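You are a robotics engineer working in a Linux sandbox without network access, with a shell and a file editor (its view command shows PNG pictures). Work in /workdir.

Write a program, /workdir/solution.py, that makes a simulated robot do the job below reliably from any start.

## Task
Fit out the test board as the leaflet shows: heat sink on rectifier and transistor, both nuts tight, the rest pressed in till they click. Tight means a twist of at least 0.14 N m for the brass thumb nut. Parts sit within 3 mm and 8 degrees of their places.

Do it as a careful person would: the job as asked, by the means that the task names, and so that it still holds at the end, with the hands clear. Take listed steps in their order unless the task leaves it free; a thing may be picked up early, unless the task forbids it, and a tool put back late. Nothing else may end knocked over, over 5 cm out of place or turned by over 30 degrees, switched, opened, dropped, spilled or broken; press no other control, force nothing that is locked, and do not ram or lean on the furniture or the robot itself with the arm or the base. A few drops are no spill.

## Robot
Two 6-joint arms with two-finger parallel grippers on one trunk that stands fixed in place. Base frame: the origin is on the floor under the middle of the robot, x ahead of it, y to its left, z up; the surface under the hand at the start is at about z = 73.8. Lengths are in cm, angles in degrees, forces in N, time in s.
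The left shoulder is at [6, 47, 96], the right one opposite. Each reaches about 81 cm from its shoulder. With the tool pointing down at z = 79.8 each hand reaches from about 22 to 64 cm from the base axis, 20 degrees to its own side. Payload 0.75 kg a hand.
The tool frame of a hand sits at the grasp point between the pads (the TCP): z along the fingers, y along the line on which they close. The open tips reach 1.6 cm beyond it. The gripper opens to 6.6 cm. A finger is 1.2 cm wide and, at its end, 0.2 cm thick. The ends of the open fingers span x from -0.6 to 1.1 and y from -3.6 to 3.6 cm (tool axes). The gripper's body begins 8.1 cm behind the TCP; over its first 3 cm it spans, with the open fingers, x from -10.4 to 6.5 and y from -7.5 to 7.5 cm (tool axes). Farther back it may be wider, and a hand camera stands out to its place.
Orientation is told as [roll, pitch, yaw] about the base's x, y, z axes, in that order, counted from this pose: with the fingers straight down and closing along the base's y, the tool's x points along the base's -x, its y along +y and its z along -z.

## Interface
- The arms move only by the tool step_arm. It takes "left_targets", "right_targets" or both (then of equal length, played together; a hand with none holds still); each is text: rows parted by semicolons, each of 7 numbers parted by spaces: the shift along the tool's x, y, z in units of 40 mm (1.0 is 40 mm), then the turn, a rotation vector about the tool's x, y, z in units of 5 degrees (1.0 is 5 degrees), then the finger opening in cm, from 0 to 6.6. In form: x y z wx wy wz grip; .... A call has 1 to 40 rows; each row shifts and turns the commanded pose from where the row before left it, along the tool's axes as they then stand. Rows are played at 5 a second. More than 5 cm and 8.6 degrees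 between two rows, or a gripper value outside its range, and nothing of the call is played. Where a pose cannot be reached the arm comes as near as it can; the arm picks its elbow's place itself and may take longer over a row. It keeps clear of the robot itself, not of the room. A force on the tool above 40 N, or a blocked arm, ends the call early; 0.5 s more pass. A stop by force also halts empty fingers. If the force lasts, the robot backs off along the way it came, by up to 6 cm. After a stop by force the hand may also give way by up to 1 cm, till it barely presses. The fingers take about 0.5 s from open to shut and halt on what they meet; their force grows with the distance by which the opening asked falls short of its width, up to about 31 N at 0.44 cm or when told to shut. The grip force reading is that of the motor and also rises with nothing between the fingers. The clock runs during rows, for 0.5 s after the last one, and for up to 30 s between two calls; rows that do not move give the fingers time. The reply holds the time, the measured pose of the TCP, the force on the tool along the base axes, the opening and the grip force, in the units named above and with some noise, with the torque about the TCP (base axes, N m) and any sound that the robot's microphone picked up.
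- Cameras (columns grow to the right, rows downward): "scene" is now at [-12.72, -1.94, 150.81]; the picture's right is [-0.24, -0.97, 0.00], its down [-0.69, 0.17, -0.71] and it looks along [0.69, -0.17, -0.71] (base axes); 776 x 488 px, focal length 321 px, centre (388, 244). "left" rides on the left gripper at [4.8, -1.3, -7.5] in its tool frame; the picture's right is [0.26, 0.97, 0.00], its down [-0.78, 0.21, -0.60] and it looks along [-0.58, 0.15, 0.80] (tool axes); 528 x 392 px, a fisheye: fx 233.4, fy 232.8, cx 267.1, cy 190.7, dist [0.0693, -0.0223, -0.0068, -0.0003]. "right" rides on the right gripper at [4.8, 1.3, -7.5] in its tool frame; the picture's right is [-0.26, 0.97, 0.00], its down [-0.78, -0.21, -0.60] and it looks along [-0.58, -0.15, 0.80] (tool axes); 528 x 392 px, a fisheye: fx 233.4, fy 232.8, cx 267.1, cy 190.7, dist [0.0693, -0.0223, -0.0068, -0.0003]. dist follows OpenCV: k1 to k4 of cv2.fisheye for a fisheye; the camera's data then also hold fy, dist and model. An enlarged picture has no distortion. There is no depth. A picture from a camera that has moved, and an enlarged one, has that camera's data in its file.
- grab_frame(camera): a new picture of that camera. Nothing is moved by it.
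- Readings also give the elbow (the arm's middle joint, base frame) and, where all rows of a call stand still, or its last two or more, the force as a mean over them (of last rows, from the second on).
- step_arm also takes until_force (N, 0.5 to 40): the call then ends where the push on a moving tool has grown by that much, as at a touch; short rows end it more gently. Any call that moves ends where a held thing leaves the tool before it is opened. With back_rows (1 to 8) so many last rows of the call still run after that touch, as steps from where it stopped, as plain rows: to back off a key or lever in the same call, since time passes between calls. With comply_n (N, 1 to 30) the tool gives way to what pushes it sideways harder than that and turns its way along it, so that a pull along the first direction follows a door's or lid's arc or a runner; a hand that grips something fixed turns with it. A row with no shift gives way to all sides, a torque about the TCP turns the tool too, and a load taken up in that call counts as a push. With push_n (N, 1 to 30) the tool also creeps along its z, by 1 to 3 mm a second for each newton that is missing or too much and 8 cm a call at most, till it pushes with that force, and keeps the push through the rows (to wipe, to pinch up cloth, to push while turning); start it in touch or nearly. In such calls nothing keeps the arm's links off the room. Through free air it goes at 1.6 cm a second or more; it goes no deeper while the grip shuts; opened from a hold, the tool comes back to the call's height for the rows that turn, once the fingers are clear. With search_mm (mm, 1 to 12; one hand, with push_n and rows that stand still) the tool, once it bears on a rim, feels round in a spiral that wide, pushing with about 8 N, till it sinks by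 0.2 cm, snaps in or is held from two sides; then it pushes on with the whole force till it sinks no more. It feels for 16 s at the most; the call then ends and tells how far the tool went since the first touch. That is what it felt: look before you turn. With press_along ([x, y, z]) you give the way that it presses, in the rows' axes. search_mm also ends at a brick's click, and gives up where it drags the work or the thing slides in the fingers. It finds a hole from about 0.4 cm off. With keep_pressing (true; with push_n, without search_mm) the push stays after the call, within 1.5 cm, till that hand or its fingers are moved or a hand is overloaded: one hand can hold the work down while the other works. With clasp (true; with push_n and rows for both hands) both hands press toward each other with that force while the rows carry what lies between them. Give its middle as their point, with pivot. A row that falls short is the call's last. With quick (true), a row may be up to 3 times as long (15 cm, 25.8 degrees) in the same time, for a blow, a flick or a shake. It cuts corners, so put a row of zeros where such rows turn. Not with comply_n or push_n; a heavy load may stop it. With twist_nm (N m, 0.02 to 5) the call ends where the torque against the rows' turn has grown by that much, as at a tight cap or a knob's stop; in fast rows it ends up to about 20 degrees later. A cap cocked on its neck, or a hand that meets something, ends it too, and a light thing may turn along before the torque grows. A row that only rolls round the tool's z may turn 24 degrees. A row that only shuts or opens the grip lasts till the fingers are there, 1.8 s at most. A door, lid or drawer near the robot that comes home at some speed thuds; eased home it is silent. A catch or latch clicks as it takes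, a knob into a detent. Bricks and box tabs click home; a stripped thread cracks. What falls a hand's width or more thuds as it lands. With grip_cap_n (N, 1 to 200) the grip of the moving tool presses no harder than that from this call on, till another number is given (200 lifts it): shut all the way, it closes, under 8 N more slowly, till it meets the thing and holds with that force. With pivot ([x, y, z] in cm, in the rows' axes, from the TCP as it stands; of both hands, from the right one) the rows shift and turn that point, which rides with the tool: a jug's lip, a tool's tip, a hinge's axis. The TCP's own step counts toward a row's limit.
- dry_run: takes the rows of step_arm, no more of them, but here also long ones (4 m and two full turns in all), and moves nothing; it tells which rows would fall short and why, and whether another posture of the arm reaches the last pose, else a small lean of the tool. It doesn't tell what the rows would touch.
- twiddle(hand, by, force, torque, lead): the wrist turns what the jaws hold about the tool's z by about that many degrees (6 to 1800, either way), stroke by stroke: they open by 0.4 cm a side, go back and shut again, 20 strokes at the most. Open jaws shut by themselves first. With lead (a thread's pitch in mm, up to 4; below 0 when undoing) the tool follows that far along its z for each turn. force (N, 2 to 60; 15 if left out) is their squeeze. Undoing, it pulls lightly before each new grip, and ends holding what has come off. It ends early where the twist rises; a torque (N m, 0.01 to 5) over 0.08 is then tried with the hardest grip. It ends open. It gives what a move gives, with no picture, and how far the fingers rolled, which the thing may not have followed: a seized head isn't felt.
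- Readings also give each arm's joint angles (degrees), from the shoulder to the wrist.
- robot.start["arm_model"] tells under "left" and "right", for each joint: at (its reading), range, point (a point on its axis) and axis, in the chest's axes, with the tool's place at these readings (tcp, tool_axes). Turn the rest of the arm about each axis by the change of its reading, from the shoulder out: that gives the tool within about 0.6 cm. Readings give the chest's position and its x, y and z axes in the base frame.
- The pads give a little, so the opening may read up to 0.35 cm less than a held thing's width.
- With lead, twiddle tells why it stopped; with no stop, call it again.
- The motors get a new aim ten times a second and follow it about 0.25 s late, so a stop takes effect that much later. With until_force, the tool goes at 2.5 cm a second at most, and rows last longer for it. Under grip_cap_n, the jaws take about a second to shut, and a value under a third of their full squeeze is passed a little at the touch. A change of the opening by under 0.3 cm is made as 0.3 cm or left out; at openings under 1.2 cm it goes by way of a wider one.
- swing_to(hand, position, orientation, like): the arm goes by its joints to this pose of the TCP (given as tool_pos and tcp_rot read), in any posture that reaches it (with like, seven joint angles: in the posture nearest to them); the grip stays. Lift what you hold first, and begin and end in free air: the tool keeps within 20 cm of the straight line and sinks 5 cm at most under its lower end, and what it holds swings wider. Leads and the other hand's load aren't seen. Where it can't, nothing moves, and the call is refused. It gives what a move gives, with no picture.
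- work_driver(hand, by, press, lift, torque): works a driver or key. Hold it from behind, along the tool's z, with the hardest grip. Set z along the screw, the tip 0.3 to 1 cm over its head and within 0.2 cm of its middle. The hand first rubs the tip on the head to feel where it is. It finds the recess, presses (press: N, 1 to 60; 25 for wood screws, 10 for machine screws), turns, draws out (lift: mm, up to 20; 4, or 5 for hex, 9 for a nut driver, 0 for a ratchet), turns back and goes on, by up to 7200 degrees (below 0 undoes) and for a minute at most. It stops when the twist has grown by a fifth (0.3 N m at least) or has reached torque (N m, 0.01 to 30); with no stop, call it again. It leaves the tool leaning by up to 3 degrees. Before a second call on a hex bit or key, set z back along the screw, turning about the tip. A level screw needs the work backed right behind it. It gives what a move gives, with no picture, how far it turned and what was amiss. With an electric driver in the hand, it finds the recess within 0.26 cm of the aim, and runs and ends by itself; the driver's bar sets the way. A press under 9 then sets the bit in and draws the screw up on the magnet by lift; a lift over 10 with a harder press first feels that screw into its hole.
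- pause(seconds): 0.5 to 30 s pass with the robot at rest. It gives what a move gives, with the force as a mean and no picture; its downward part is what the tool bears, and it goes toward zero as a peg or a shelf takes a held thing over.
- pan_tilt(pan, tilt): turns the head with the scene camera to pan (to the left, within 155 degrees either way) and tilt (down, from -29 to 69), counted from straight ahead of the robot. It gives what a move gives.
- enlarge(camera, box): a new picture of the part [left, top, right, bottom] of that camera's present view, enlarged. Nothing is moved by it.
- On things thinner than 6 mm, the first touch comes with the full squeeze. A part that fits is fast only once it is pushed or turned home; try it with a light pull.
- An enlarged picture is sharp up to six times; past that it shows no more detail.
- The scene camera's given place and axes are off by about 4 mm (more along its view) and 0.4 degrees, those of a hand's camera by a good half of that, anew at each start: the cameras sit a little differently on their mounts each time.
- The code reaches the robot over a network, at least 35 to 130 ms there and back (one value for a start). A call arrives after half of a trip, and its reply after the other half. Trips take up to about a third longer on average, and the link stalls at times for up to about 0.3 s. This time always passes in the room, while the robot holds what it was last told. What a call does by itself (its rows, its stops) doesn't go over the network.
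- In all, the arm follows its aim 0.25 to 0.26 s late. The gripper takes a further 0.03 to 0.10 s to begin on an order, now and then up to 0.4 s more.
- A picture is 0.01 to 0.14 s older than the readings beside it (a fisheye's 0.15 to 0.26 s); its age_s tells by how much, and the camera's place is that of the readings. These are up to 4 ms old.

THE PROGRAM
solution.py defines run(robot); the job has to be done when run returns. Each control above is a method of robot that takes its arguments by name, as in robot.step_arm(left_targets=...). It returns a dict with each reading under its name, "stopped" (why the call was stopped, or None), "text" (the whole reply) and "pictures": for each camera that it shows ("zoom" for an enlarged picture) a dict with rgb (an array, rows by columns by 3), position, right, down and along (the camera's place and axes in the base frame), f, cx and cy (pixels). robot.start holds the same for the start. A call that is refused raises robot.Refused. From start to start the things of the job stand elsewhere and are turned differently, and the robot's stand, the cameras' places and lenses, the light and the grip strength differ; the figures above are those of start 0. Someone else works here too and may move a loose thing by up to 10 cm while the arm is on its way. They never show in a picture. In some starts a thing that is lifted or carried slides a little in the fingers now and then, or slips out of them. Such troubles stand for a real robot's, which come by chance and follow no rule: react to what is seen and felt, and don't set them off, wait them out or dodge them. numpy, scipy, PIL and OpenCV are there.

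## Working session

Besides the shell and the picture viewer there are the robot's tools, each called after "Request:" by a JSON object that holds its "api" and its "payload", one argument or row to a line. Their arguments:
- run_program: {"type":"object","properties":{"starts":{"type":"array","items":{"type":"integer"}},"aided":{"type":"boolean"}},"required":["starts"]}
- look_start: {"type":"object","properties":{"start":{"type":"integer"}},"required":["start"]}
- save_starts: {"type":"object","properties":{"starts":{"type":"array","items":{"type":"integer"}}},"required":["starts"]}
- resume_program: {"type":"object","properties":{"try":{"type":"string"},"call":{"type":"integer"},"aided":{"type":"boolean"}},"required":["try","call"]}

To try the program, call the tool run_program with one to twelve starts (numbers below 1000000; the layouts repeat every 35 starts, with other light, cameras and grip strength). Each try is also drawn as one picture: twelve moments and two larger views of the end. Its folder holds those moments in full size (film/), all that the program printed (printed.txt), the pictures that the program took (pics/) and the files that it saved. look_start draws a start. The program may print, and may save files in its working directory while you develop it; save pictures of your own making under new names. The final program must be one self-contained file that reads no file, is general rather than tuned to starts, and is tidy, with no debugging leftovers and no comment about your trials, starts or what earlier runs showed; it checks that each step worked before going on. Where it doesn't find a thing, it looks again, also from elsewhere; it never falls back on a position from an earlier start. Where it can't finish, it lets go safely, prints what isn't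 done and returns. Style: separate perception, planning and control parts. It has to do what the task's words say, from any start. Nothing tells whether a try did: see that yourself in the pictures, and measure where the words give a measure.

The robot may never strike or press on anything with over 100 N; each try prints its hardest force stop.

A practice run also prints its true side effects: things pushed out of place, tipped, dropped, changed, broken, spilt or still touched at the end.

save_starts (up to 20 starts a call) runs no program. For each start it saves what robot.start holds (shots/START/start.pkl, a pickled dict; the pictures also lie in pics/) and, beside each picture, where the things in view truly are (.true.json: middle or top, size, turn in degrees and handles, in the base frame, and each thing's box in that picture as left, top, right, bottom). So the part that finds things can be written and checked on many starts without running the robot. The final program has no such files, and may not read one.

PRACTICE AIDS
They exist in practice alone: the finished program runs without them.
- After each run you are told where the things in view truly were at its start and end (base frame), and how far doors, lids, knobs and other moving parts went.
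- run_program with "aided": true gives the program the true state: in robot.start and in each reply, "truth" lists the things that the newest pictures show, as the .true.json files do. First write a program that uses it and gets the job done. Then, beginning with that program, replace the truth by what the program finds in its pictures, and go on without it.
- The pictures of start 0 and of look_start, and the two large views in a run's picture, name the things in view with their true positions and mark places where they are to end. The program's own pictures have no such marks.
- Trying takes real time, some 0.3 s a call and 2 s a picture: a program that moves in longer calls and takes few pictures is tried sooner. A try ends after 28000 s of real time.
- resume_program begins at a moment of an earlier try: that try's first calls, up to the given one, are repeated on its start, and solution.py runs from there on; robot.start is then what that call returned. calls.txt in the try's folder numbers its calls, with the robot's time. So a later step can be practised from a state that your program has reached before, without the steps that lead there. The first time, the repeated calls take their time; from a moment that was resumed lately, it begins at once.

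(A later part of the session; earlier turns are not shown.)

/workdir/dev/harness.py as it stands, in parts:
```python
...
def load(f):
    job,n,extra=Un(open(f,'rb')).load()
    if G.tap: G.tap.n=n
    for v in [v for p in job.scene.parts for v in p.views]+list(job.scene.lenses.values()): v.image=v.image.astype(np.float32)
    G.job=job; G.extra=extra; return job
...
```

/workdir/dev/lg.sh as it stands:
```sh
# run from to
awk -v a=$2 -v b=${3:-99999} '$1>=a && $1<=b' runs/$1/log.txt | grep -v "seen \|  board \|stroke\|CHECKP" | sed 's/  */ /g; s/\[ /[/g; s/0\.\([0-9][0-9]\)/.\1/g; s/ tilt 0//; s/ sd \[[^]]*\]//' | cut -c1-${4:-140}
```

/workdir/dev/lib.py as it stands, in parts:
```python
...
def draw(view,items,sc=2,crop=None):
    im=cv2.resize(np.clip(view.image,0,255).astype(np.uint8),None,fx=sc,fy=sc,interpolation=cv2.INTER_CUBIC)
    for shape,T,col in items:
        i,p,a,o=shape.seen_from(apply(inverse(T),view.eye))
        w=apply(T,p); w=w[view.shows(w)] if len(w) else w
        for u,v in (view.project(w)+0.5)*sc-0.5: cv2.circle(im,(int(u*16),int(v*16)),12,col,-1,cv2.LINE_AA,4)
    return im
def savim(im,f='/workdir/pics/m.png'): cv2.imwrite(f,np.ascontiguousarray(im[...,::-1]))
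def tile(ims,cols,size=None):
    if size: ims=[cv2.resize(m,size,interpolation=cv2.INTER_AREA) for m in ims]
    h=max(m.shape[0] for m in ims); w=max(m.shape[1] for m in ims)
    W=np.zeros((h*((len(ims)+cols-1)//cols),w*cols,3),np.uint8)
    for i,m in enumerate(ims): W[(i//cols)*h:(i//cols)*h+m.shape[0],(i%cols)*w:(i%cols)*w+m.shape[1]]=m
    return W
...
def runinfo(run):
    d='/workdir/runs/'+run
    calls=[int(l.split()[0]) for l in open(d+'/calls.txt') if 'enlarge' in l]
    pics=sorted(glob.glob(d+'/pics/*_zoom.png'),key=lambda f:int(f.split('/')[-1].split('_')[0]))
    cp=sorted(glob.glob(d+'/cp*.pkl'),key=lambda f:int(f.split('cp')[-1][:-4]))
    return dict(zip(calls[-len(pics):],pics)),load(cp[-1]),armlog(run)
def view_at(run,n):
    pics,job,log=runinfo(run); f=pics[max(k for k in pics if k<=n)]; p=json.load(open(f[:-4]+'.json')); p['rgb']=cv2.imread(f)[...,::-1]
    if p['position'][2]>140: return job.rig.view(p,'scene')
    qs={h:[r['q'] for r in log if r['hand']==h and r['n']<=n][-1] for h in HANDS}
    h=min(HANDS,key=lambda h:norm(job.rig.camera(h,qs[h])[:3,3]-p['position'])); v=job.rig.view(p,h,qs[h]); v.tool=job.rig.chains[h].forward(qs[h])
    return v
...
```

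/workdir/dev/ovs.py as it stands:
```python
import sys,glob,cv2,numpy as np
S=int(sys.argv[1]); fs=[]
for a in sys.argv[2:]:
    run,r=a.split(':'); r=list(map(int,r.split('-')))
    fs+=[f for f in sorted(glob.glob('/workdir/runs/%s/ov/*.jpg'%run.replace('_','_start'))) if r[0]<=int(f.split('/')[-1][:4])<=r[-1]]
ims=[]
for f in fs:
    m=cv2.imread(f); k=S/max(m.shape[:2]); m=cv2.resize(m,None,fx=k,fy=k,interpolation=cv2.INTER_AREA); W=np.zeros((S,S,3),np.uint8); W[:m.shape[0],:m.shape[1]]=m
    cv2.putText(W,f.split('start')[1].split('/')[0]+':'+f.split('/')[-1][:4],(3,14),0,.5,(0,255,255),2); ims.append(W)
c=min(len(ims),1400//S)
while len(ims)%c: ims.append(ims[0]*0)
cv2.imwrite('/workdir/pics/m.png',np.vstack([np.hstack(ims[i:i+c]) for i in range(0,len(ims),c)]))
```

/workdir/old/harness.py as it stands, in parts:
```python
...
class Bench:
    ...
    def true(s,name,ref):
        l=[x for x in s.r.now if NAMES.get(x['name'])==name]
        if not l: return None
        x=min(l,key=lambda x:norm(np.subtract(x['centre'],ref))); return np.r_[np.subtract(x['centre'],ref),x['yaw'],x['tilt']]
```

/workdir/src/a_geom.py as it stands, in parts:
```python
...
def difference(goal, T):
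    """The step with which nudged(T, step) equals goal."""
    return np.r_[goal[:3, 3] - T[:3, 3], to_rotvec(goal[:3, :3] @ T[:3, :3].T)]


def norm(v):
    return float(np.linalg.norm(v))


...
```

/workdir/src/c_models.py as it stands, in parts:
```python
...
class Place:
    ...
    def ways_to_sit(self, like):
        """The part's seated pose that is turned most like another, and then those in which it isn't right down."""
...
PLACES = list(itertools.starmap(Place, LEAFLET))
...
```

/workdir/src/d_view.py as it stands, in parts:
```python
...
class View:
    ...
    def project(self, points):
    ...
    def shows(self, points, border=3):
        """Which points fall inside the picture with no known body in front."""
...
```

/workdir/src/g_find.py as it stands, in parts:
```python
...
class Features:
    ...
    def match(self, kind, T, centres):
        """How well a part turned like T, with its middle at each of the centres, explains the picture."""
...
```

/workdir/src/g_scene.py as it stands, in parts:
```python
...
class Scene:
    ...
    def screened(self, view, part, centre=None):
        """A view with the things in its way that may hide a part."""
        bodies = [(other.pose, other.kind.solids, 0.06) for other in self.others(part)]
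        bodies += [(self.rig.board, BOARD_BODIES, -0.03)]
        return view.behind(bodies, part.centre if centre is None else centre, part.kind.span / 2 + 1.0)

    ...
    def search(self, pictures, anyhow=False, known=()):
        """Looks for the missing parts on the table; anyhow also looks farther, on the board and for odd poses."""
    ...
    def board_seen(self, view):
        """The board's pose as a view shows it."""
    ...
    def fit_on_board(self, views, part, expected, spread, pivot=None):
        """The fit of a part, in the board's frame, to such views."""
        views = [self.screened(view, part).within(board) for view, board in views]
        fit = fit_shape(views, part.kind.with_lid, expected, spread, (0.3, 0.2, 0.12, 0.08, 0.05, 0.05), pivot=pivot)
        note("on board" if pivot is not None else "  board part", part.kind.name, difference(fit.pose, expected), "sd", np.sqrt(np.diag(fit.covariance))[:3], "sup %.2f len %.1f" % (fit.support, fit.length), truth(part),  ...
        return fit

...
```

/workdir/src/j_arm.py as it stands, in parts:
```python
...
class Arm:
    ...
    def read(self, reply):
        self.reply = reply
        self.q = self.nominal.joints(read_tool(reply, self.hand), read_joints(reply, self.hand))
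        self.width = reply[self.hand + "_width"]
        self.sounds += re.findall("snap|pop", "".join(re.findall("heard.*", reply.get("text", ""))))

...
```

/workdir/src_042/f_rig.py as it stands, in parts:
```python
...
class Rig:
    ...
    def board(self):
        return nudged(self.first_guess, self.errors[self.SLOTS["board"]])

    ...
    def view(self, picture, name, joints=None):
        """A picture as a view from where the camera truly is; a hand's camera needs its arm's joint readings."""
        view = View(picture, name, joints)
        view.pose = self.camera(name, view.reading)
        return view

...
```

```bash
cd /workdir; cat > dev/z5.py <<'E'
import sys; exec(open('/workdir/dev/lib.py').read()); os.chdir('/tmp')
run='044_start398'; vs=[view_at(run,80),view_at(run,84)]
job=load('/workdir/runs/%s/cp84.pkl'%run); sc=job.scene
def note(*a,**k): print(*a)
part=[p for p in sc.parts if p.kind.name=='rectifier'][0]; place=PLACES[0]
views=[(v,sc.board_seen(v)) for v in vs]
gs=place.ways_to_sit(place.pose); ims=[]
for g in (gs[0],gs[2]):
    f=sc.fit_on_board(views,part,g,(0.12,0.12,0.1,2,2,3)); print(difference(f.pose,gs[0]))
    for v,b in views:
        v=sc.screened(v,part); u=v.project(part.centre); r=int(3*v.focal[0]/norm(v.eye-part.centre))
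        im=draw(v,[(part.kind.shape,b@f.pose,(255,0,255))],3); x,y=(u*3).astype(int); ims.append(cv2.resize(im[max(y-3*r,0):y+3*r,max(x-3*r,0):x+3*r],(500,500),interpolation=cv2.INTER_AREA))
savim(tile(ims,2))
E
OMP_NUM_THREADS=1 python3 dev/z5.py
```

```text
  board left [ 0.04 -0.12  0.05 -0.05 -0.01 -0.04] sup 0.62 len 53
  board scene [ 0.02 -0.01 -0.01 -0.01 -0.02 -0.03] sup 0.97 len 128
  board part rectifier [ 0.01 -0.05  0.00  0.25  0.35 -0.03] sd [0.03 0.03 0.04] sup 0.88 len 20.0 None
[ 0.01 -0.05  0.00  0.25  0.35 -0.03]
  board part rectifier [ 0.01 -0.03 -0.26 -2.05  0.16  0.05] sd [0.03 0.03 0.04] sup 0.97 len 19.9 None
[ 0.01  0.21 -0.05  5.32  0.16  0.04]
```

View /workdir/pics/m.png

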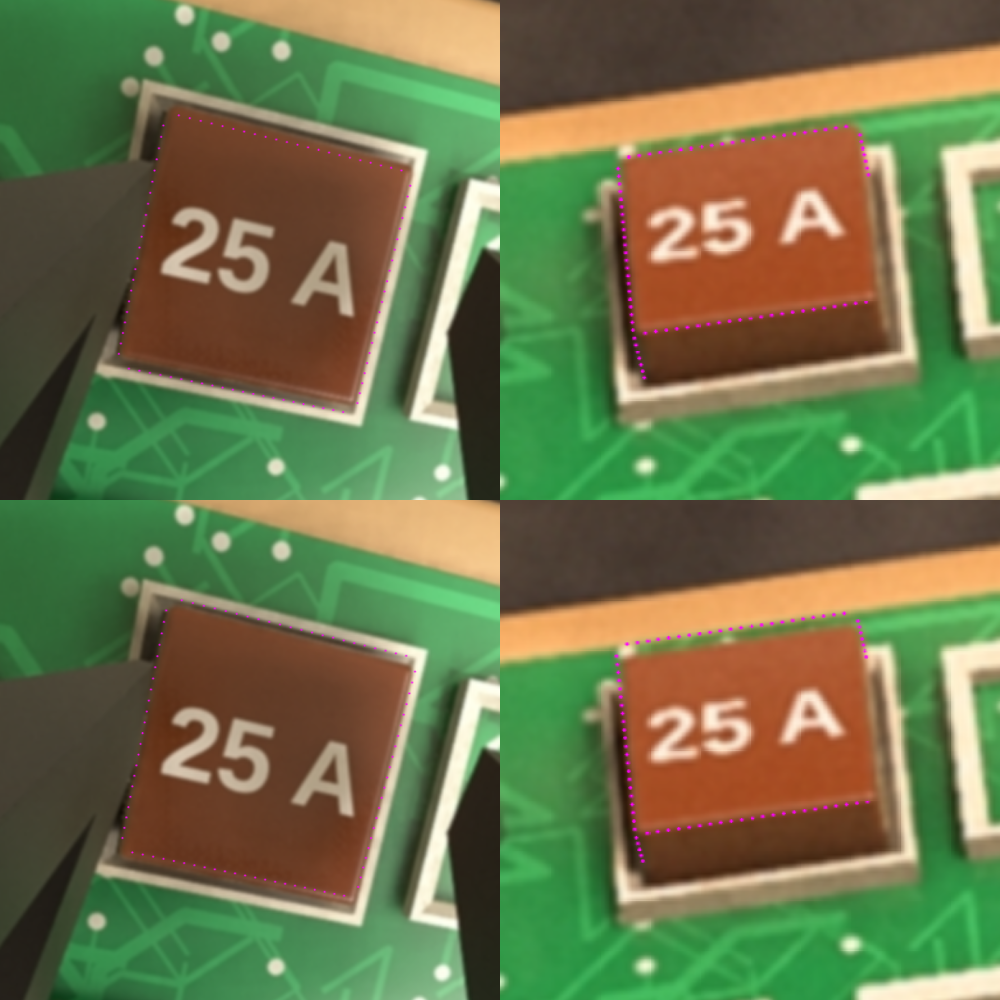

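```bash
cd /workdir; bash dev/lg.sh 044_start398 225 400 150 | grep -v " flat \|width\|stops so far\|in hand\|on board"
```

```text
228 survey: missing []
230 examine heat sink merit .53 sup .79 sure 9.0 [-.05 .06 .22] back .00 
233 examine heat sink merit .60 sup .83 sure 9.0 [-.03 .04 -.05] back .79 
233 plan heat sink left final cost 2.2 w 3.6 lean 36 35 room 20 8
236 examine heat sink merit .60 sup .87 sure 9.0 [-.03 -.04 .10] back .81 
238 arrive [-.12 .05 -.04] [-.00 -.02 -.22]
246 rim [-.45 -.00] -> [-.03 -.02] z -.03 true [-.60 .00 1.39] yaw -90
247 peck [.00 .00] -> [-.05 .12] drop .52 [.14 .01 -.05] true [-.10 .10 .89] yaw -90
248 sink 2.5 [.06 -.03 -.01 -.33 -.17 .33] [] true [-.10 .10 -.01] yaw -90
255 in place? heat sink 0 [.84] [-.03 -.03 -.04 .26 .04 .32] true [-.10 .10 -.01] yaw -90
257 examine nut merit .68 sup .96 sure 9.0 [.00 -.00 .11] back .00 
257 plan nut left final cost 1.6 w 2.1 lean 15 15 room 20 13
260 examine nut merit .83 sup .97 sure 9.0 [.06 -.10 -.04] back .96 
261 arrive [-.05 .07 -.11] [.13 .09 -.28]
264 <step_arm> stopped in row 12 (left hand): the held thing left the tool; the commanded pose is now the measured one 
264 MISHAP the left arm stopped: stopped in row 12 (left hand): the held thing left the tool; the commanded pose is now the measured one ['advance', '
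269 in place? heat sink 0 [.87] [-.07 .11 -.19 .43 .88 1.23] true [-.10 .10 -.01] yaw -90
275 survey: missing []
277 examine nut merit .38 sup .84 sure 9.0 [.08 .13 -.11] back .00 
279 examine nut merit .57 sup .96 sure 9.0 [.53 .22 -.07] back .00 
279 plan nut left stage cost 3.2 w 2.1 lean 3 20 room 10 10
281 examine nut merit .67 sup .98 sure 9.0 [.01 -.34 -.07] back .75 
282 arrive [.07 -.15 .00] [-.19 -.06 .18]
287 put down [-.04 .10 -.32]
291 examine nut merit .63 sup .95 sure 9.0 [-.05 .11 -.03] back .00 
291 plan nut left final cost 1.6 w 2.1 lean 15 15 room 9 15
294 examine nut merit .75 sup .98 sure 9.0 [-.03 -.17 -.10] back .95 
297 arrive [.03 -.01 .08] [-.04 .02 .19]
306 rim [-.11 -.44] -> [.05 -.06] z -.31
307 rim [-.11 -.44] -> [.01 -.11] z -.29
308 peck [-.04 .00] -> [-.01 .12] drop .57 [-.24 -.16 .12]
316 nut height .53
317 in place? heat sink 0 [.88] [-.04 .15 -.21 .44 .71 .83] true [.00 .10 -.01] yaw -90
323 survey: missing []
325 examine nut merit .79 sup .96 sure 9.0 [.06 -.05 -.01] back .00 
327 nut height .53
328 in place? heat sink 0 [.89] [-.03 .15 -.21 .44 .73 .86] true [.00 .10 -.01] yaw -90
334 survey: missing []
336 examine nut merit .80 sup .96 sure 9.0 [.07 -.05 -.02] back .00 
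338 nut height -.18844269984776418 .53
343 examine nut merit .85 sup .95 sure 9.0 [.05 .04 .09] back .00 
343 plan nut right final cost 1.8 w 2.1 lean 25 25 room 15 12
345 examine nut merit .84 sup .98 sure 9.0 [.04 .07 .03] back .95 
346 arrive [.01 .11 .05] [.15 -.16 -.14]
354 rim [.39 -.23] -> [-.01 .03] z -.11
355 peck [.00 .00] -> [-.05 -.08] drop .44 [.03 -.03 -.06]
362 nut height .5395236390393747 .53
365 ratchet left 12.9375 3.2 lean 27 elbow 46
```

```bash
cd /workdir; awk '$1>=297 && $1<=316' runs/044_start398/log.txt | cut -c1-170; python3 dev/ovs.py 350 044_398:277-279 044_398:300-336
```

```text
297 arrive [ 0.03 -0.01  0.08] [-0.04  0.02  0.19]
298 width 8.0 2.04 2.1 6.8
299 width 200.0 1.99 2.1 32.6
302 in hand [ 0.09  0.01 -0.05 -0.01  0.02  0.04] sup 0.99 len 5.5
304 in hand [ 0.08  0.02 -0.03  0.00 -0.02  0.04] sup 0.98 len 5.4
305   board left [ 0.10 -0.16 -0.01 -0.00  0.01 -0.04] sup 0.97 len 7
305   board scene [ 0.01 -0.01 -0.00 -0.01  0.02 -0.01] sup 0.90 len 82
305 on board nut [ 0.01  0.02  0.07 -0.07 -0.00 -0.02] sd [0.03 0.02 0.03] sup 0.92 len 8.5
306  rim [-0.11 -0.44] -> [ 0.05 -0.06] z -0.31
307  rim [-0.11 -0.44] -> [ 0.01 -0.11] z -0.29
308  peck [-0.04  0.00] -> [-0.01  0.12] drop 0.57 [-0.24 -0.16  0.12]
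316   board scene [ 0.01 -0.01 -0.01 -0.03  0.02 -0.02] sup 0.93 len 119
316   board part nut [-0.00 -0.00 -0.14  0.00  0.00  0.00] sd [0.02 0.03 0.07] sup 0.24 len 9.4
316   board part nut [-0.00 -0.00 -0.02 -0.01 -0.00  0.00] sd [0.02 0.03 0.05] sup 0.37 len 9.4
316   board part nut [-0.00  0.00  0.03  0.00 -0.00  0.00] sd [0.03 0.03 0.05] sup 0.23 len 9.4
316 nut height 0.53
316 MISHAP the nut isn't seen on its stud ['advance', 'bring', 'screw', 'take_on', '__init__', '_sh2', 'seen_height']
316 CHECKPOINT clock 806 cpu 160 ['recti', 'heat ']
```

View /workdir/pics/m.png

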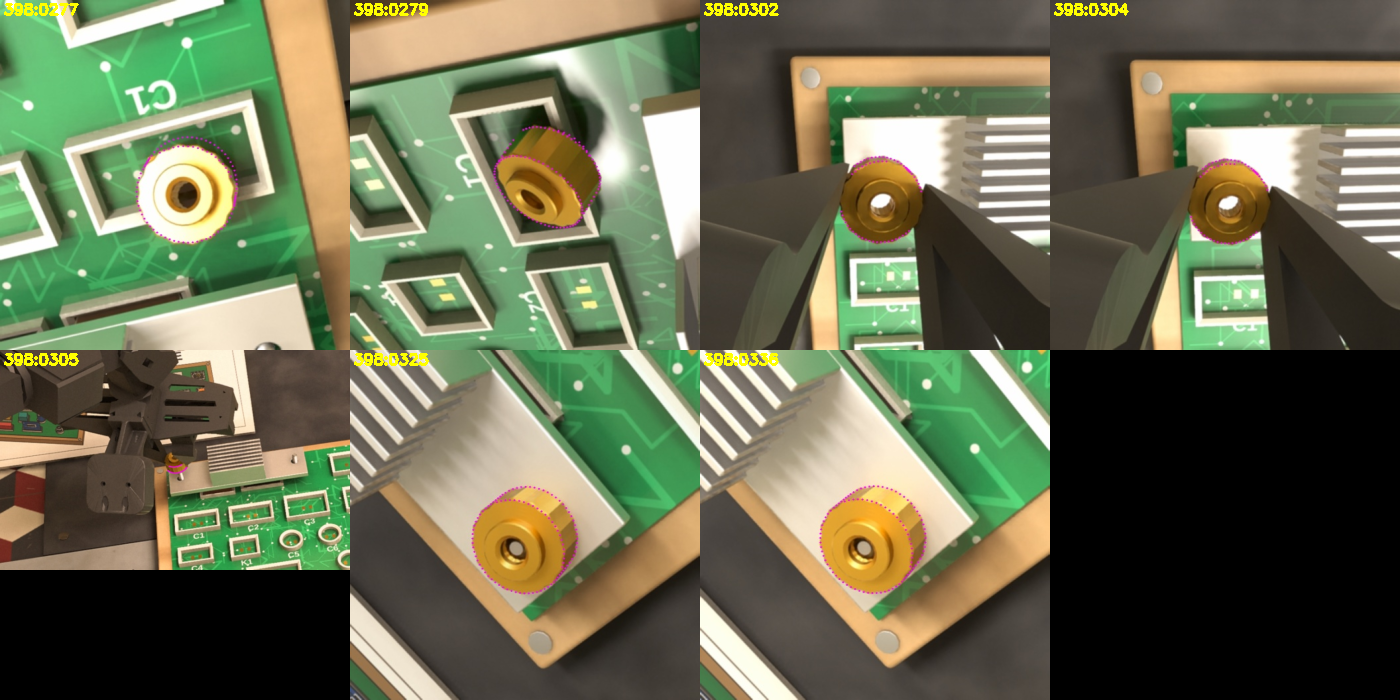

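```bash
cd /workdir; grep -n MISHAP runs/044_start399/log.txt | cut -c1-60; awk '/plan choke/{f=1} f' runs/044_start399/log.txt | grep -v "board \|  flat\|seen\|width\|stops so\|CHECKP" | head -60 | sed 's/  */ /g; s/\[ /[/g; s/0\.\([0-9][0-9]\)/.\1/g' | cut -c1-140; tail -40 runs/044_start399/log.txt | grep -v "board \|seen\|width\|stops so\|CHECKP" | sed 's/  */ /g; s/\[ /[/g; s/0\.\([0-9][0-9]\)/.\1/g' | cut -c1-150
```

```text
61:90 MISHAP the transistor isn't where it was seen ['advanc
324:625 MISHAP the right arm stopped: stopped in row 28 (rig
330:638 MISHAP the choke isn't where it was seen ['recover',
360:654 MISHAP the fingers closed to 3.6 cm on the choke ['a
390:675 MISHAP the fingers closed to 3.4 cm on the choke ['a
431:707 MISHAP the choke has slipped ['advance', 'bring', 'c
472:740 MISHAP the right arm stopped: stopped in row 8 (righ
506:767 MISHAP the right arm stopped: stopped in row 7 (righ
791:1086 MISHAP no way is found to take the control card to 
619 plan choke right final cost 2.6 w 3.0 lean 46 50 room 26 24
621 examine choke merit .63 sup .94 sure 9.0 [-.08 .22 -.00] back .89 
622 arrive [-.06 .04 -.10] [.18 .24 .10]
625 <step_arm> stopped in row 28 (right hand): the held thing left the tool; the commanded pose is now the measured one 
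625 MISHAP the right arm stopped: stopped in row 28 (right hand): the held thing left the tool; the commanded pose is now the measured one [
630 in hand [1.20 -.01 .94 .05 25.93 -.21] sup .52 len 14.1
633 in hand [-.17 .01 -.10 .01 5.04 -.03] sup .18 len 11.6
634 put down [.05 .03 -.15]
638 examine choke merit .02 sup .15 sure 9.0 [-1.61 -.72 -.20] back .00 
646 survey: missing []
648 examine choke merit .63 sup .90 sure 9.0 [.02 -.09 -.09] back .00 
648 plan choke right stage cost 4.5 w 3.0 lean 9 6 room 17 27
650 examine choke merit .31 sup .74 sure 9.0 [-.10 -.09 .02] back .94 
652 arrive [.12 .09 .02] [.12 -.42 -.20]
654 MISHAP the fingers closed to 3.6 cm on the choke ['advance', 'bring', 'pick']
664 survey: missing []
666 examine choke merit .48 sup .86 sure 9.0 [.15 -.06 -.09] back .00 
666 plan choke right stage cost 4.5 w 3.0 lean 4 1 room 30 35
668 examine choke merit .44 sup .84 sure 9.0 [.02 -.01 -.06] back .87 
673 arrive [.19 .04 .15] [.12 -.27 -.17]
675 MISHAP the fingers closed to 3.4 cm on the choke ['advance', 'bring', 'pick']
683 survey: missing []
685 examine choke merit .44 sup .85 sure 9.0 [.14 -.19 -.09] back .00 
685 plan choke right stage cost 5.0 w 3.8 lean 8 8 room 27 24
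687 examine choke merit .44 sup .86 sure 9.0 [.01 -.01 -.04] back .87 
688 arrive [.02 .06 .08] [-.07 -.01 -.10]
692 in hand [-.11 .03 .10 -.04 -.03 .11] sup .86 len 19.1
693 put down [-.00 .02 -.03]
697 examine choke merit .65 sup .94 sure 9.0 [.04 .44 -.05] back .00 
697 plan choke right final cost 2.6 w 3.0 lean 51 45 room 27 24
699 examine choke merit .19 sup .68 sure 9.0 [-.24 .14 .08] back .86 
704 arrive [.09 .12 .20] [.28 -.25 .03]
707 MISHAP the choke has slipped ['advance', 'bring', 'click', 'set_in', 'feel_way_in', 'carry']
716 survey: missing ['fuse carrier']
718 examine choke merit .60 sup .95 sure 9.0 [.02 .03 -.13] back .00 
718 plan choke right stage cost 4.3 w 3.0 lean 46 50 room 27 30
720 examine choke merit .60 sup .92 sure 9.0 [-.18 -.06 .02] back .93 
723 arrive [.09 -.02 .00] [.07 -.04 -.22]
728 in hand [.03 -.05 -.02 .04 .14 -.68] sup .93 len 19.7
729 put down [-.04 .09 .01]
733 examine choke merit .60 sup .92 sure 9.0 [.02 -.01 -.06] back .00 
733 plan choke right final cost 1.5 w 3.0 lean 5 5 room 36 14
736 examine choke merit .52 sup .80 sure 9.0 [.20 -.22 .01] back .92 
737 arrive [.05 -.02 -.01] [-.08 -.19 -.05]
740 <step_arm> stopped in row 8 (right hand): the held thing left the tool; the commanded pose is now the measured one 
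740 MISHAP the right arm stopped: stopped in row 8 (right hand): the held thing left the tool; the commanded pose is now the measured one ['
745 in hand [.15 .00 .06 .01 .33 -.11] sup .27 len 18.9
747 in hand [-.04 .01 .00 -.00 -.11 .02] sup .58 len 18.4
748 put down [.07 .12 .25]
752 examine choke merit .55 sup .91 sure 9.0 [.05 -.04 -.31] back .00 
760 survey: missing ['fuse carrier']
760 plan choke right final cost 1.5 w 3.0 lean 5 5 room 36 13
762 examine choke merit .56 sup .80 sure 9.0 [-.13 .07 .05] back .91 
764 arrive [.02 .09 .02] [.10 .01 -.16]
767 <step_arm> stopped in row 7 (right hand): the held thing left the tool; the commanded pose is now the measured one 
767 MISHAP the right arm stopped: stopped in row 7 (right hand): the held thing left the tool; the commanded pose is now the measured one ['
772 in hand [-1.26 .00 -.25 -.01 -26.02 -.02] sup .30 len 11.6
774 in hand [.09 -.02 .07 -.01 -1.24 -.00] sup .62 len 19.9
775 put down [-.34 .18 -.18]
779 examine choke merit .52 sup .81 sure 9.0 [1.12 .46 .12] back .00 
1042 peck [-.08 .00] -> [-.12 .04] drop .11 [-.30 -.32 .20] true [-.10 -.00 .49] yaw 90 tilt 1
1043 on [-.07 .12] drop .50 true [.00 -.00 .09] yaw 90 tilt 0
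1044 sink 9.0 [.09 -.08 .10 -.56 -.32 .14] [] true [.00 -.00 .09] yaw 90 tilt 1
1045 <step_arm> heard: snap
1045 sink 15.0 [.05 -.03 -.02 -.03 -.26 -.02] ['snap'] true [.00 -.00 -.01] yaw 90 tilt 1
1053 examine buzzer merit .83 sup .98 sure 1.0 [-.09 -.02 .02] back .00 
1053 flat .98 tilt 1.0 False true [-7.40 -19.00 -1.71] yaw 94 tilt 90
1053 plan buzzer right stage cost 5.1 w 1.5 lean 10 10 room 13 33
1055 examine buzzer merit .67 sup .93 sure 1.0 [.05 .05 .04] back .98 
1055 flat .93 tilt 0.0 False true [-7.40 -19.00 -1.71] yaw 94 tilt 90
1056 arrive [.03 -.06 .10] [.27 -.22 -.23]
1060 in hand [.03 .01 .03 .00 .03 .00] sup .97 len 3.6
1061 put down [-.01 -.05 -.00]
1065 examine buzzer merit .63 sup .92 sure 1.0 [-.01 .03 .01] back .00 
1065 flat .92 tilt 0.2 False true [-1.70 -4.60 -1.81] yaw -135 tilt 90
1065 plan buzzer right final cost 3.3 w 1.5 lean 55 35 room 24 14
1067 examine buzzer merit .68 sup .96 sure 1.0 [-.05 -.03 .00] back .93 
1067 flat .96 tilt 0.2 False true [-1.70 -4.60 -1.81] yaw -135 tilt 90
1070 arrive [.12 -.02 .11] [.12 .16 -.25]
1074 in hand [-.01 .01 -.02 .00 -.16 .00] sup .99 len 3.0
1076 in hand [-.02 .01 .00 -.00 -.10 -.00] sup .96 len 3.0
1078 rim [-.32 -.32] -> [-.02 .22] z -.08 true [-.40 -.10 .59] yaw -124 tilt 1
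1079 peck [.00 .00] -> [-.02 -.00] drop .42 [.07 .14 -.10] true [.00 .00 .19] yaw -124 tilt 0
1080 sink 9.0 [.07 .03 .06 -.07 -.43 .11] [] true [.00 .00 .09] yaw -124 tilt 1
1081 <step_arm> heard: snap
1081 sink 15.0 [.06 .00 -.03 .19 -.00 .10] ['snap'] true [.00 .00 -.01] yaw -124 tilt 0
1086 examine control card merit .53 sup .91 sure 9.0 [-.18 .01 -.28] back .00 
1086 flat .92 tilt 1.8 False true [-1.30 -47.70 -3.36] yaw -59 tilt 97
1086 MISHAP no way is found to take the control card to its place ['advance', 'bring', 'first_transfer']
```

View /workdir/runs/044_start399/film.png

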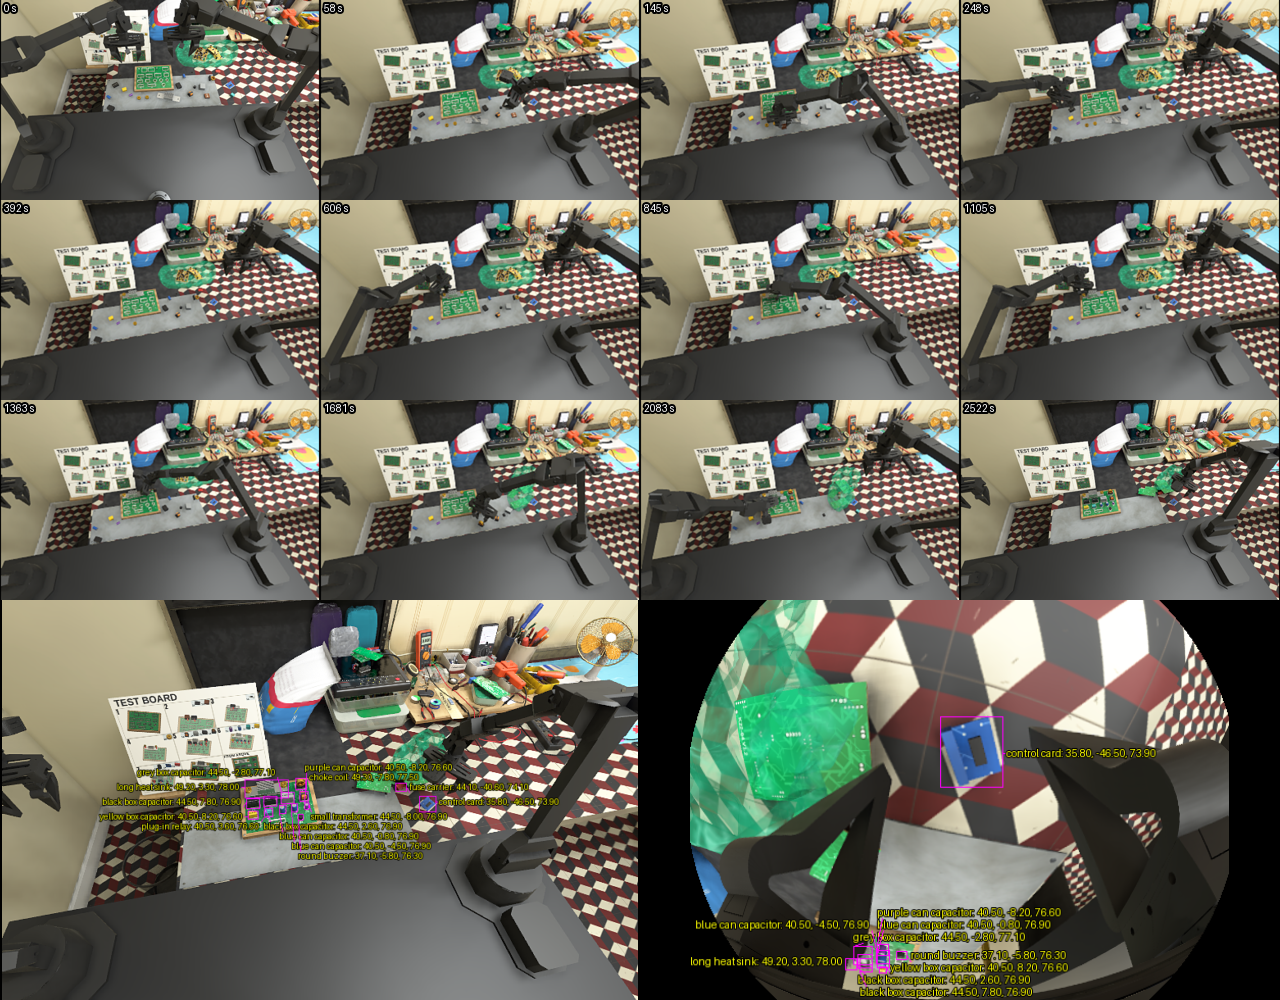

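```bash
cd /workdir; python3 - <<'E'
import json,glob,collections
names=collections.Counter()
for s in range(20):
    for x in json.load(open(f'shots/{s}/pics/000_scene.true.json'))['things']: names[x['name']]+=1
print(names); print(json.load(open(f'shots/14/pics/000_scene.true.json')).keys())
E
ls runs/044_start399/film; sed -n '616,640p' runs/044_start399/calls.txt | tr '\n' ';'; python3 dev/ovs.py 350 044_399:617-638
```

```text
Counter({'black box capacitor': 40, 'blue can capacitor': 40, 'bridge rectifier': 20, 'power transistor': 20, 'long heat sink': 20, 'choke coil': 20, 'grey box capacitor': 20, 'small transformer': 20, 'yellow box capacitor': 20, 'plug-in relay': 20, 'purple can capacitor': 20, 'fuse carrier': 20, 'control card': 20, 'round buzzer': 19, 'brass thumb nut': 1})
dict_keys(['time_s', 'things'])
00_0s.png
01_58s.png
02_145s.png
03_248s.png
04_392s.png
05_606s.png
06_845s.png
07_1105s.png
08_1363s.png
09_1681s.png
10_2083s.png
11_2522s.png
616 1406.2 s enlarge;617 1406.2 s enlarge;618 1410.9 s step_arm;619 1411.0 s enlarge;620 1419.7 s step_arm;621 1419.7 s enlarge;622 1422.5 s step_arm;623 1424.3 s step_arm;624 1425.4 s step_arm;625 1432.1 s step_arm;626 1433.5 s step_arm;627 1436.2 s step_arm;628 1437.0 s swing_to;629 1439.2 s step_arm;630 1439.2 s enlarge;631 1448.4 s step_arm;632 1451.2 s step_arm;633 1451.2 s enlarge;634 1455.0 s step_arm;635 1456.1 s step_arm;636 1457.4 s step_arm;637 1459.9 s step_arm;638 1459.9 s enlarge;639 1465.5 s step_arm;640 1465.6 s enlarge;
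```

View /workdir/pics/m.png

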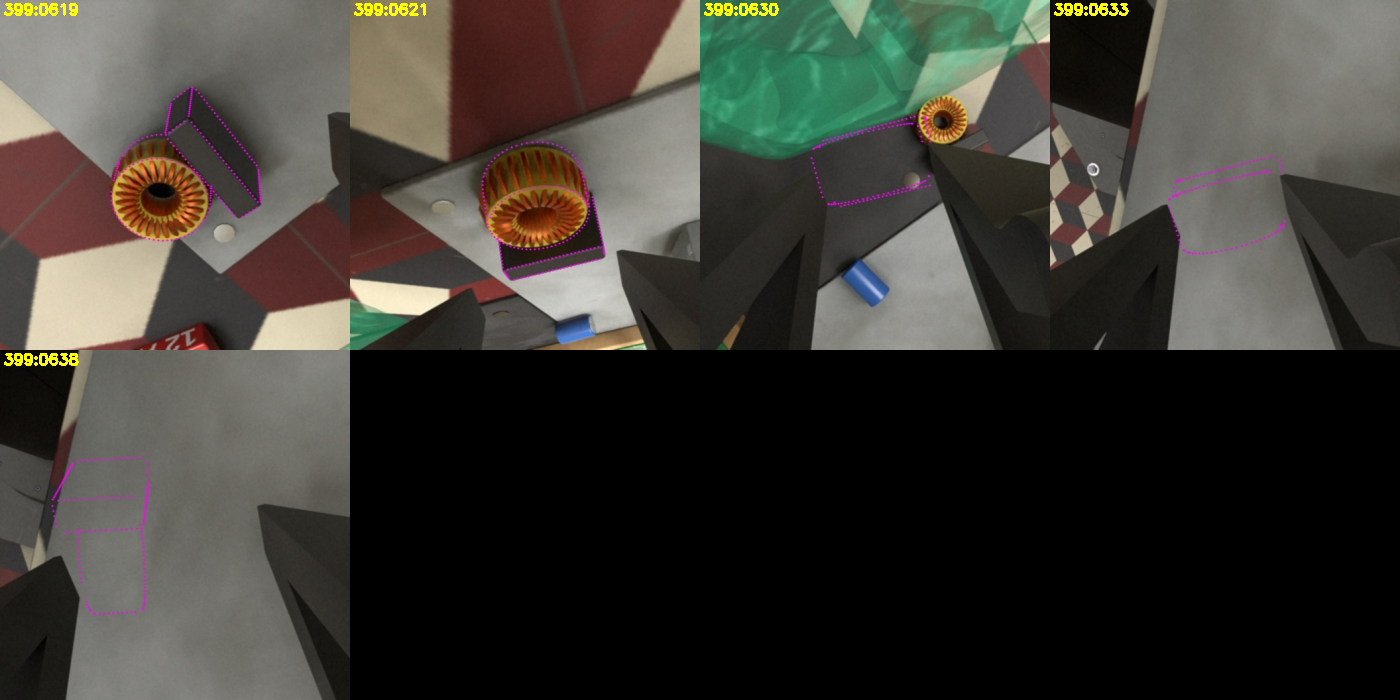

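```bash
cd /workdir; cat dev/y2.py; cat > dev/z6.py <<'E'
import sys; exec(open('/workdir/dev/lib.py').read())
run=sys.argv[1].replace('_','_start'); a,b=map(int,sys.argv[2].split('-')); y=float(sys.argv[3])
pics,job,log=runinfo(run); ims=[]
for n,f in pics.items():
    if a<=n<=b:
        p=json.load(open(f[:-4]+'.json'))
        if p['position'][2]<140: continue
        p['rgb']=cv2.imread(f)[...,::-1]; v=job.rig.view(p,'scene')
        if v.shows(np.array([job.rig.board[0,3]+6,y,75]),10)[0]:
            im=cv2.resize(np.ascontiguousarray(p['rgb']),(466,293),interpolation=cv2.INTER_AREA); cv2.putText(im,str(n),(3,14),0,.5,(255,255,0),2); ims.append(im)
savim(tile(ims[:9],3))
E
python3 dev/z6.py 044_399 30-770 -38
```

```text
import sys; exec(open('/workdir/dev/lib.py').read())
run=sys.argv[1]; lo,hi=map(int,sys.argv[2].split('-'))
pics,job,log=runinfo(run)
savim(tile([cv2.imread(pics[n])[...,::-1] for n in sorted(pics) if lo<=n<=hi],2,(776,488)))
(w,now)=Un(open(sorted(glob.glob('runs/%s/dump/*'%run))[-1],'rb')).load()
```

View /workdir/pics/m.png

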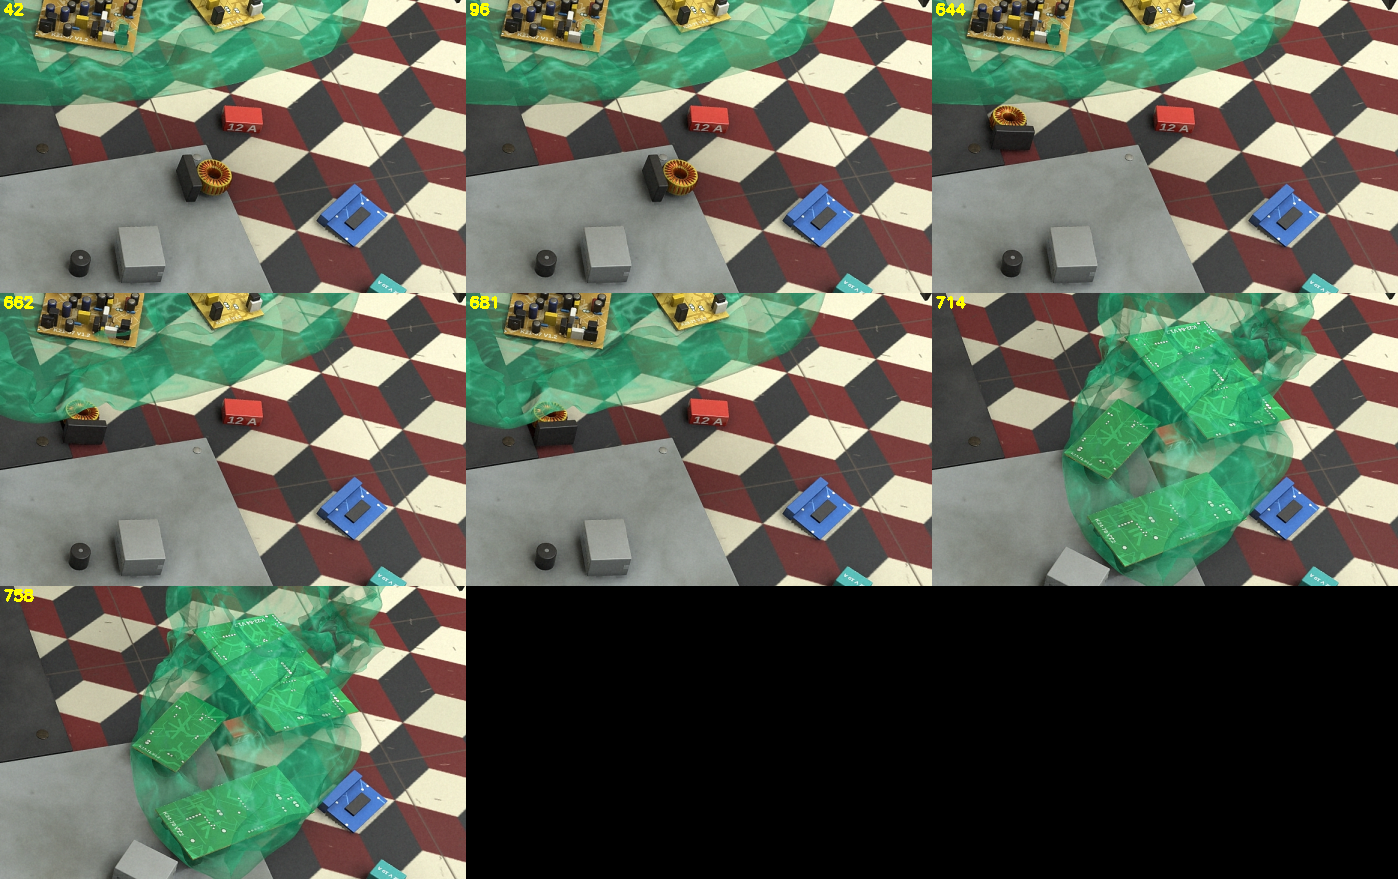

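```bash
cd /workdir; cat > dev/z7.py <<'E'
import glob,re,collections,sys
tot=collections.Counter(); bad=collections.Counter()
for f in sorted(glob.glob('/workdir/runs/%s*/log.txt'%sys.argv[1])):
    plan=None; n=0; ev=[]
    for l in open(f):
        m=re.match(r'(\d+) plan (.*) (left|right) (final|stage) cost ([\d.]+) w ([\d.]+) lean (\d+) (\d+)',l)
        if m: plan=m
        if ' width 200' in l: tot[plan[2],plan[6]]+=1; n+=1; at=int(l.split()[0])
        if 'MISHAP' in l and ('left the tool' in l or 'slipped' in l):
            bad[plan[2],plan[6]]+=1; r=re.search(r'row (\d+)',l); ev.append('%s w%s lean %s/%s +%d r%s'%(plan[2],plan[6],plan[7],plan[8],int(l.split()[0])-at,r[1] if r else '-'))
    if ev: print(f.split('/')[-2],n,'; '.join(ev))
print([(k,bad[k],tot[k]) for k in tot if bad[k] or k[0]=='choke'],sum(tot.values()))
E
python3 dev/z7.py '04[0-4]'; bash dev/lg.sh 044_start400 40 135 130 | grep -v " flat \|width\|stops so far" | head -40
```

```text
44 survey: missing []
46 examine transistor merit .78 sup .98 sure 1.0 [.00 -.01 -.03] back .00 .53
46 plan transistor left final cost 6.9 w 4.2 lean 50 50 room 2 1
48 examine transistor merit .68 sup .96 sure 0.8 [.03 .02 .09] back .98 
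51 arrive [-.10 .08 -.10] [.04 .30 .22]
55 in hand [.02 .01 -.03 -.04 .10 .45] sup .87 len 14.0
57 in hand [.04 .01 -.07 -.07 1.39 .76] sup .85 len 13.9
58 on board transistor [-.02 -.02 .01 .05 .47 -.31] sup .85 len 14.0 true [.20 -.10 1.14] yaw -98
59 MISHAP the transistor has slipped ['advance', 'bring', 'lay', 'set_in', 'feel_way_in', 'touch_rim', 'lower']
60 <step_arm> heard: thud
68 survey: missing []
70 examine transistor merit .66 sup .95 sure 1.0 [-.07 .00 .03] back .00 .43
70 plan transistor left final cost 7.0 w 4.2 lean 50 50 room 18 1
72 examine transistor merit .61 sup .94 sure 0.9 [.09 -.05 .04] back .95 
74 arrive [-.08 -.01 -.01] [-.07 .06 -.14]
77 <step_arm> stopped in row 16 (left hand): the held thing left the tool; the commanded pose is now the measured one 
77 MISHAP the left arm stopped: stopped in row 16 (left hand): the held thing left the tool; the commanded pose is now the measure
88 survey: missing []
90 examine transistor merit .32 sup .95 sure 1.0 [.69 2.27 -.66] back .00 .41
97 survey: missing []
99 examine transistor merit .36 sup .95 sure 1.0 [.15 -.05 -.05] back .00 .35
99 MISHAP no way is found to take the transistor to its place ['advance', 'bring', 'first_transfer']
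107 survey: missing []
107 MISHAP no way is found to take the transistor to its place ['advance', 'bring', 'first_transfer']
114 survey: missing []
114 MISHAP no way is found to take the transistor to its place ['advance', 'bring', 'first_transfer']
121 survey: missing []
121 MISHAP no way is found to take the transistor to its place ['advance', 'bring', 'first_transfer']
128 survey: missing []
128 MISHAP no way is found to take the transistor to its place ['advance', 'bring', 'first_transfer']
135 survey: missing []
135 MISHAP no way is found to take the transistor to its place ['advance', 'bring', 'first_transfer']Traceback (most recent call last):
  File "/workdir/dev/z7.py", line 10, in <module>
    bad[plan[2],plan[6]]+=1; r=re.search(r'row (\d+)',l); ev.append('%s w%s lean %s/%s +%d r%s'%(plan[2],plan[6],plan[7],plan[8],int(l.split()[0])-at,r[1] if r else '-'))
                                                                                                                                                   ^^
NameError: name 'at' is not defined
```

```bash
cd /workdir; sed -i 's/plan=None; n=0; ev=\[\]/plan=None; n=0; ev=[]; at=0/; s/if .MISHAP. in l and/if plan and "MISHAP" in l and/' dev/z7.py; python3 dev/z7.py '04[0-4]'; echo; awk '/plan relay/{f=1} f' runs/044_start404/log.txt | grep -v "board \|  flat\|seen\|width\|stops so\|CHECKP" | head -42 | sed 's/  */ /g; s/\[ /[/g; s/0\.\([0-9][0-9]\)/.\1/g' | cut -c1-130;  grep -B3 -m1 "MISHAP" runs/044_start392/log.txt | cut -c1-150
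```

```text
040_start1 0 nut w2.1 lean 35/35 +418 r3; nut w2.1 lean 35/35 +488 r13; nut w2.1 lean 35/35 +518 r13; nut w2.1 lean 35/35 +536 r14; nut w2.1 lean 35/35 +613 r14
040_start5 0 blue can w1.6 lean 42/40 +544 r11
041_start1 19 heat sink w5.0 lean 41/40 +1 r8
042_start1 29 heat sink w5.0 lean 45/45 +1 r6
042_start2 25 nut w2.1 lean 50/50 +24 r2
042_start4 2 rectifier w2.8 lean 20/20 +11 r5
042_start6 25 choke w3.0 lean 51/45 +1 r9
044_start398 10 nut w2.1 lean 15/15 +1 r12
044_start399 25 choke w3.0 lean 46/50 +1 r28; choke w3.0 lean 51/45 +1 r-; choke w3.0 lean 5/5 +1 r8; choke w3.0 lean 5/5 +1 r7
044_start400 2 transistor w4.2 lean 50/50 +6 r-; transistor w4.2 lean 50/50 +1 r16
[(('transistor', '4.2'), 2, 6), (('rectifier', '2.8'), 1, 38), (('heat sink', '5.0'), 2, 17), (('nut', '2.1'), 7, 48), (('choke', '3.0'), 5, 39), (('blue can', '1.6'), 1, 42), (('choke', '3.3'), 0, 1), (('choke', '3.8'), 0, 1), (('choke', '1.5'), 0, 1)] 502

683 plan relay right final cost 3.2 w 1.7 lean 50 40 room 13 5
685 examine relay merit .57 sup .95 sure 1.0 [-.14 -.16 .00] back .92 
686 arrive [-.07 .11 .05] [-.03 .30 -.11]
690 in hand [-.09 .03 -.07 -.01 -.84 -.05] sup .88 len 6.2
692 in hand [-.01 .02 -.00 -.02 -.03 .03] sup .94 len 6.3
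694 rim [.45 -.00] -> [.13 .14] z -.02 true [.60 .20 .64] yaw 64 tilt 91
695 peck [.00 .00] -> [-.12 .15] drop .07 [.26 -.00 .40] true [-.10 .20 .54] yaw 98 tilt 90
696 peck [.00 -.04] -> [.12 .04] drop .06 [.53 -.07 -.11] true [.10 .10 .64] yaw 92 tilt 91
697 peck [-.04 -.04] -> [-.08 -.09] drop .44 [.23 -.31 .08] true [.00 -.10 .24] yaw 53 tilt 90
698 sink 9.0 [.08 -.01 -.01 .32 -.15 -.21] [] true [.00 -.10 .04] yaw 82 tilt 90
699 sink 15.0 [.08 .03 -.03 .29 -.10 -.08] [] true [.00 .00 .04] yaw 107 tilt 90
700 sink 21.0 [.07 .05 -.03 .09 -.09 .07] [] true [.00 .00 .04] yaw -100 tilt 90
701 sink 27.0 [.04 .00 -.02 .18 -.40 -.11] [] true [.00 -.10 .04] yaw 14 tilt 90
708 in place? relay 0 [.93 .64 .66 .69 .68] [.08 -.00 .06 .62 .05 .21] true [.00 .00 .04] yaw 85 tilt 90
711 top 21.0 [.12 -.13 .08 -.08 .04 .30] [] true [.00 -.10 .04] yaw 78 tilt 90
712 top 33.0 [.10 -.10 .08 -.41 -.39 -.02] [] true [.00 -.10 .04] yaw 3 tilt 90
717 top 21.0 [.22 -.09 .07 -.25 -.57 -.11] [] true [.00 -.10 .04] yaw 59 tilt 90
718 top 33.0 [.22 -.08 .07 -.35 -.45 -.11] [] true [.00 -.10 .04] yaw 47 tilt 90
720 MISHAP the relay didn't click ['advance', 'bring', 'click']
729 survey: missing []
731 examine relay merit .58 sup .96 sure 0.0 [-.04 .07 .03] back .00 
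733 examine relay merit .74 sup .96 sure 0.0 [.03 .08 -.01] back .96 
735 examine relay merit .59 sup .98 sure 0.0 [-.17 .00 -.04] back .96 
737 examine relay merit .76 sup .96 sure 0.0 [.14 .05 -.00] back .94 
739 examine relay merit .55 sup .94 sure 0.0 [.00 -.06 .02] back .97 
741 examine relay merit .56 sup .97 sure 0.0 [-.13 -.05 -.02] back .95 
743 examine relay merit .53 sup .97 sure 0.0 [-.03 .04 -.00] back .95 
745 examine relay merit .53 sup .97 sure 0.0 [-.02 -.02 .01] back .97 
745 plan relay left stage cost 5.0 w 1.7 lean 35 55 room 27 20
748 examine relay merit .48 sup .99 sure 0.0 [.05 .02 -.00] back .97 
749 arrive [.15 .03 -.03] [.24 -.08 .05]
751 MISHAP the fingers closed to 2.3 cm on the relay ['advance', 'bring', 'pick']
760 survey: missing []
762 examine relay merit .61 sup .97 sure 0.0 [-.04 .04 .03] back .00 
764 examine relay merit .72 sup .96 sure 0.0 [.03 .08 -.00] back .97 
766 examine relay merit .55 sup .97 sure 0.0 [-.16 .09 -.05] back .95 
768 examine relay merit .73 sup .96 sure 0.0 [.14 .07 -.00] back .96 
770 examine relay merit .55 sup .93 sure 0.0 [.09 -.11 .03] back .96 
772 examine relay merit .56 sup .97 sure 0.0 [-.14 .05 -.04] back .95 
774 examine relay merit .55 sup .97 sure 0.0 [.04 -.06 .02] back .95 
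776 examine relay merit .53 sup .96 sure 0.0 [.03 .03 .00] back .97 
776 plan relay left stage cost 5.0 w 1.7 lean 45 45 room 32 32
652 CHECKPOINT clock 1622 cpu 202 ['choke', 'heat ']
656 examine purple can merit 0.66 sup 0.96 sure 1.0 [-0.04  0.00  0.03] back 0.00 
656   flat 0.96 tilt 0.9 False true [-8.00 12.90 -2.21] yaw -61 tilt 90
656 MISHAP no way is found to take the purple can to its place ['advance', 'bring', 'first_transfer']
```

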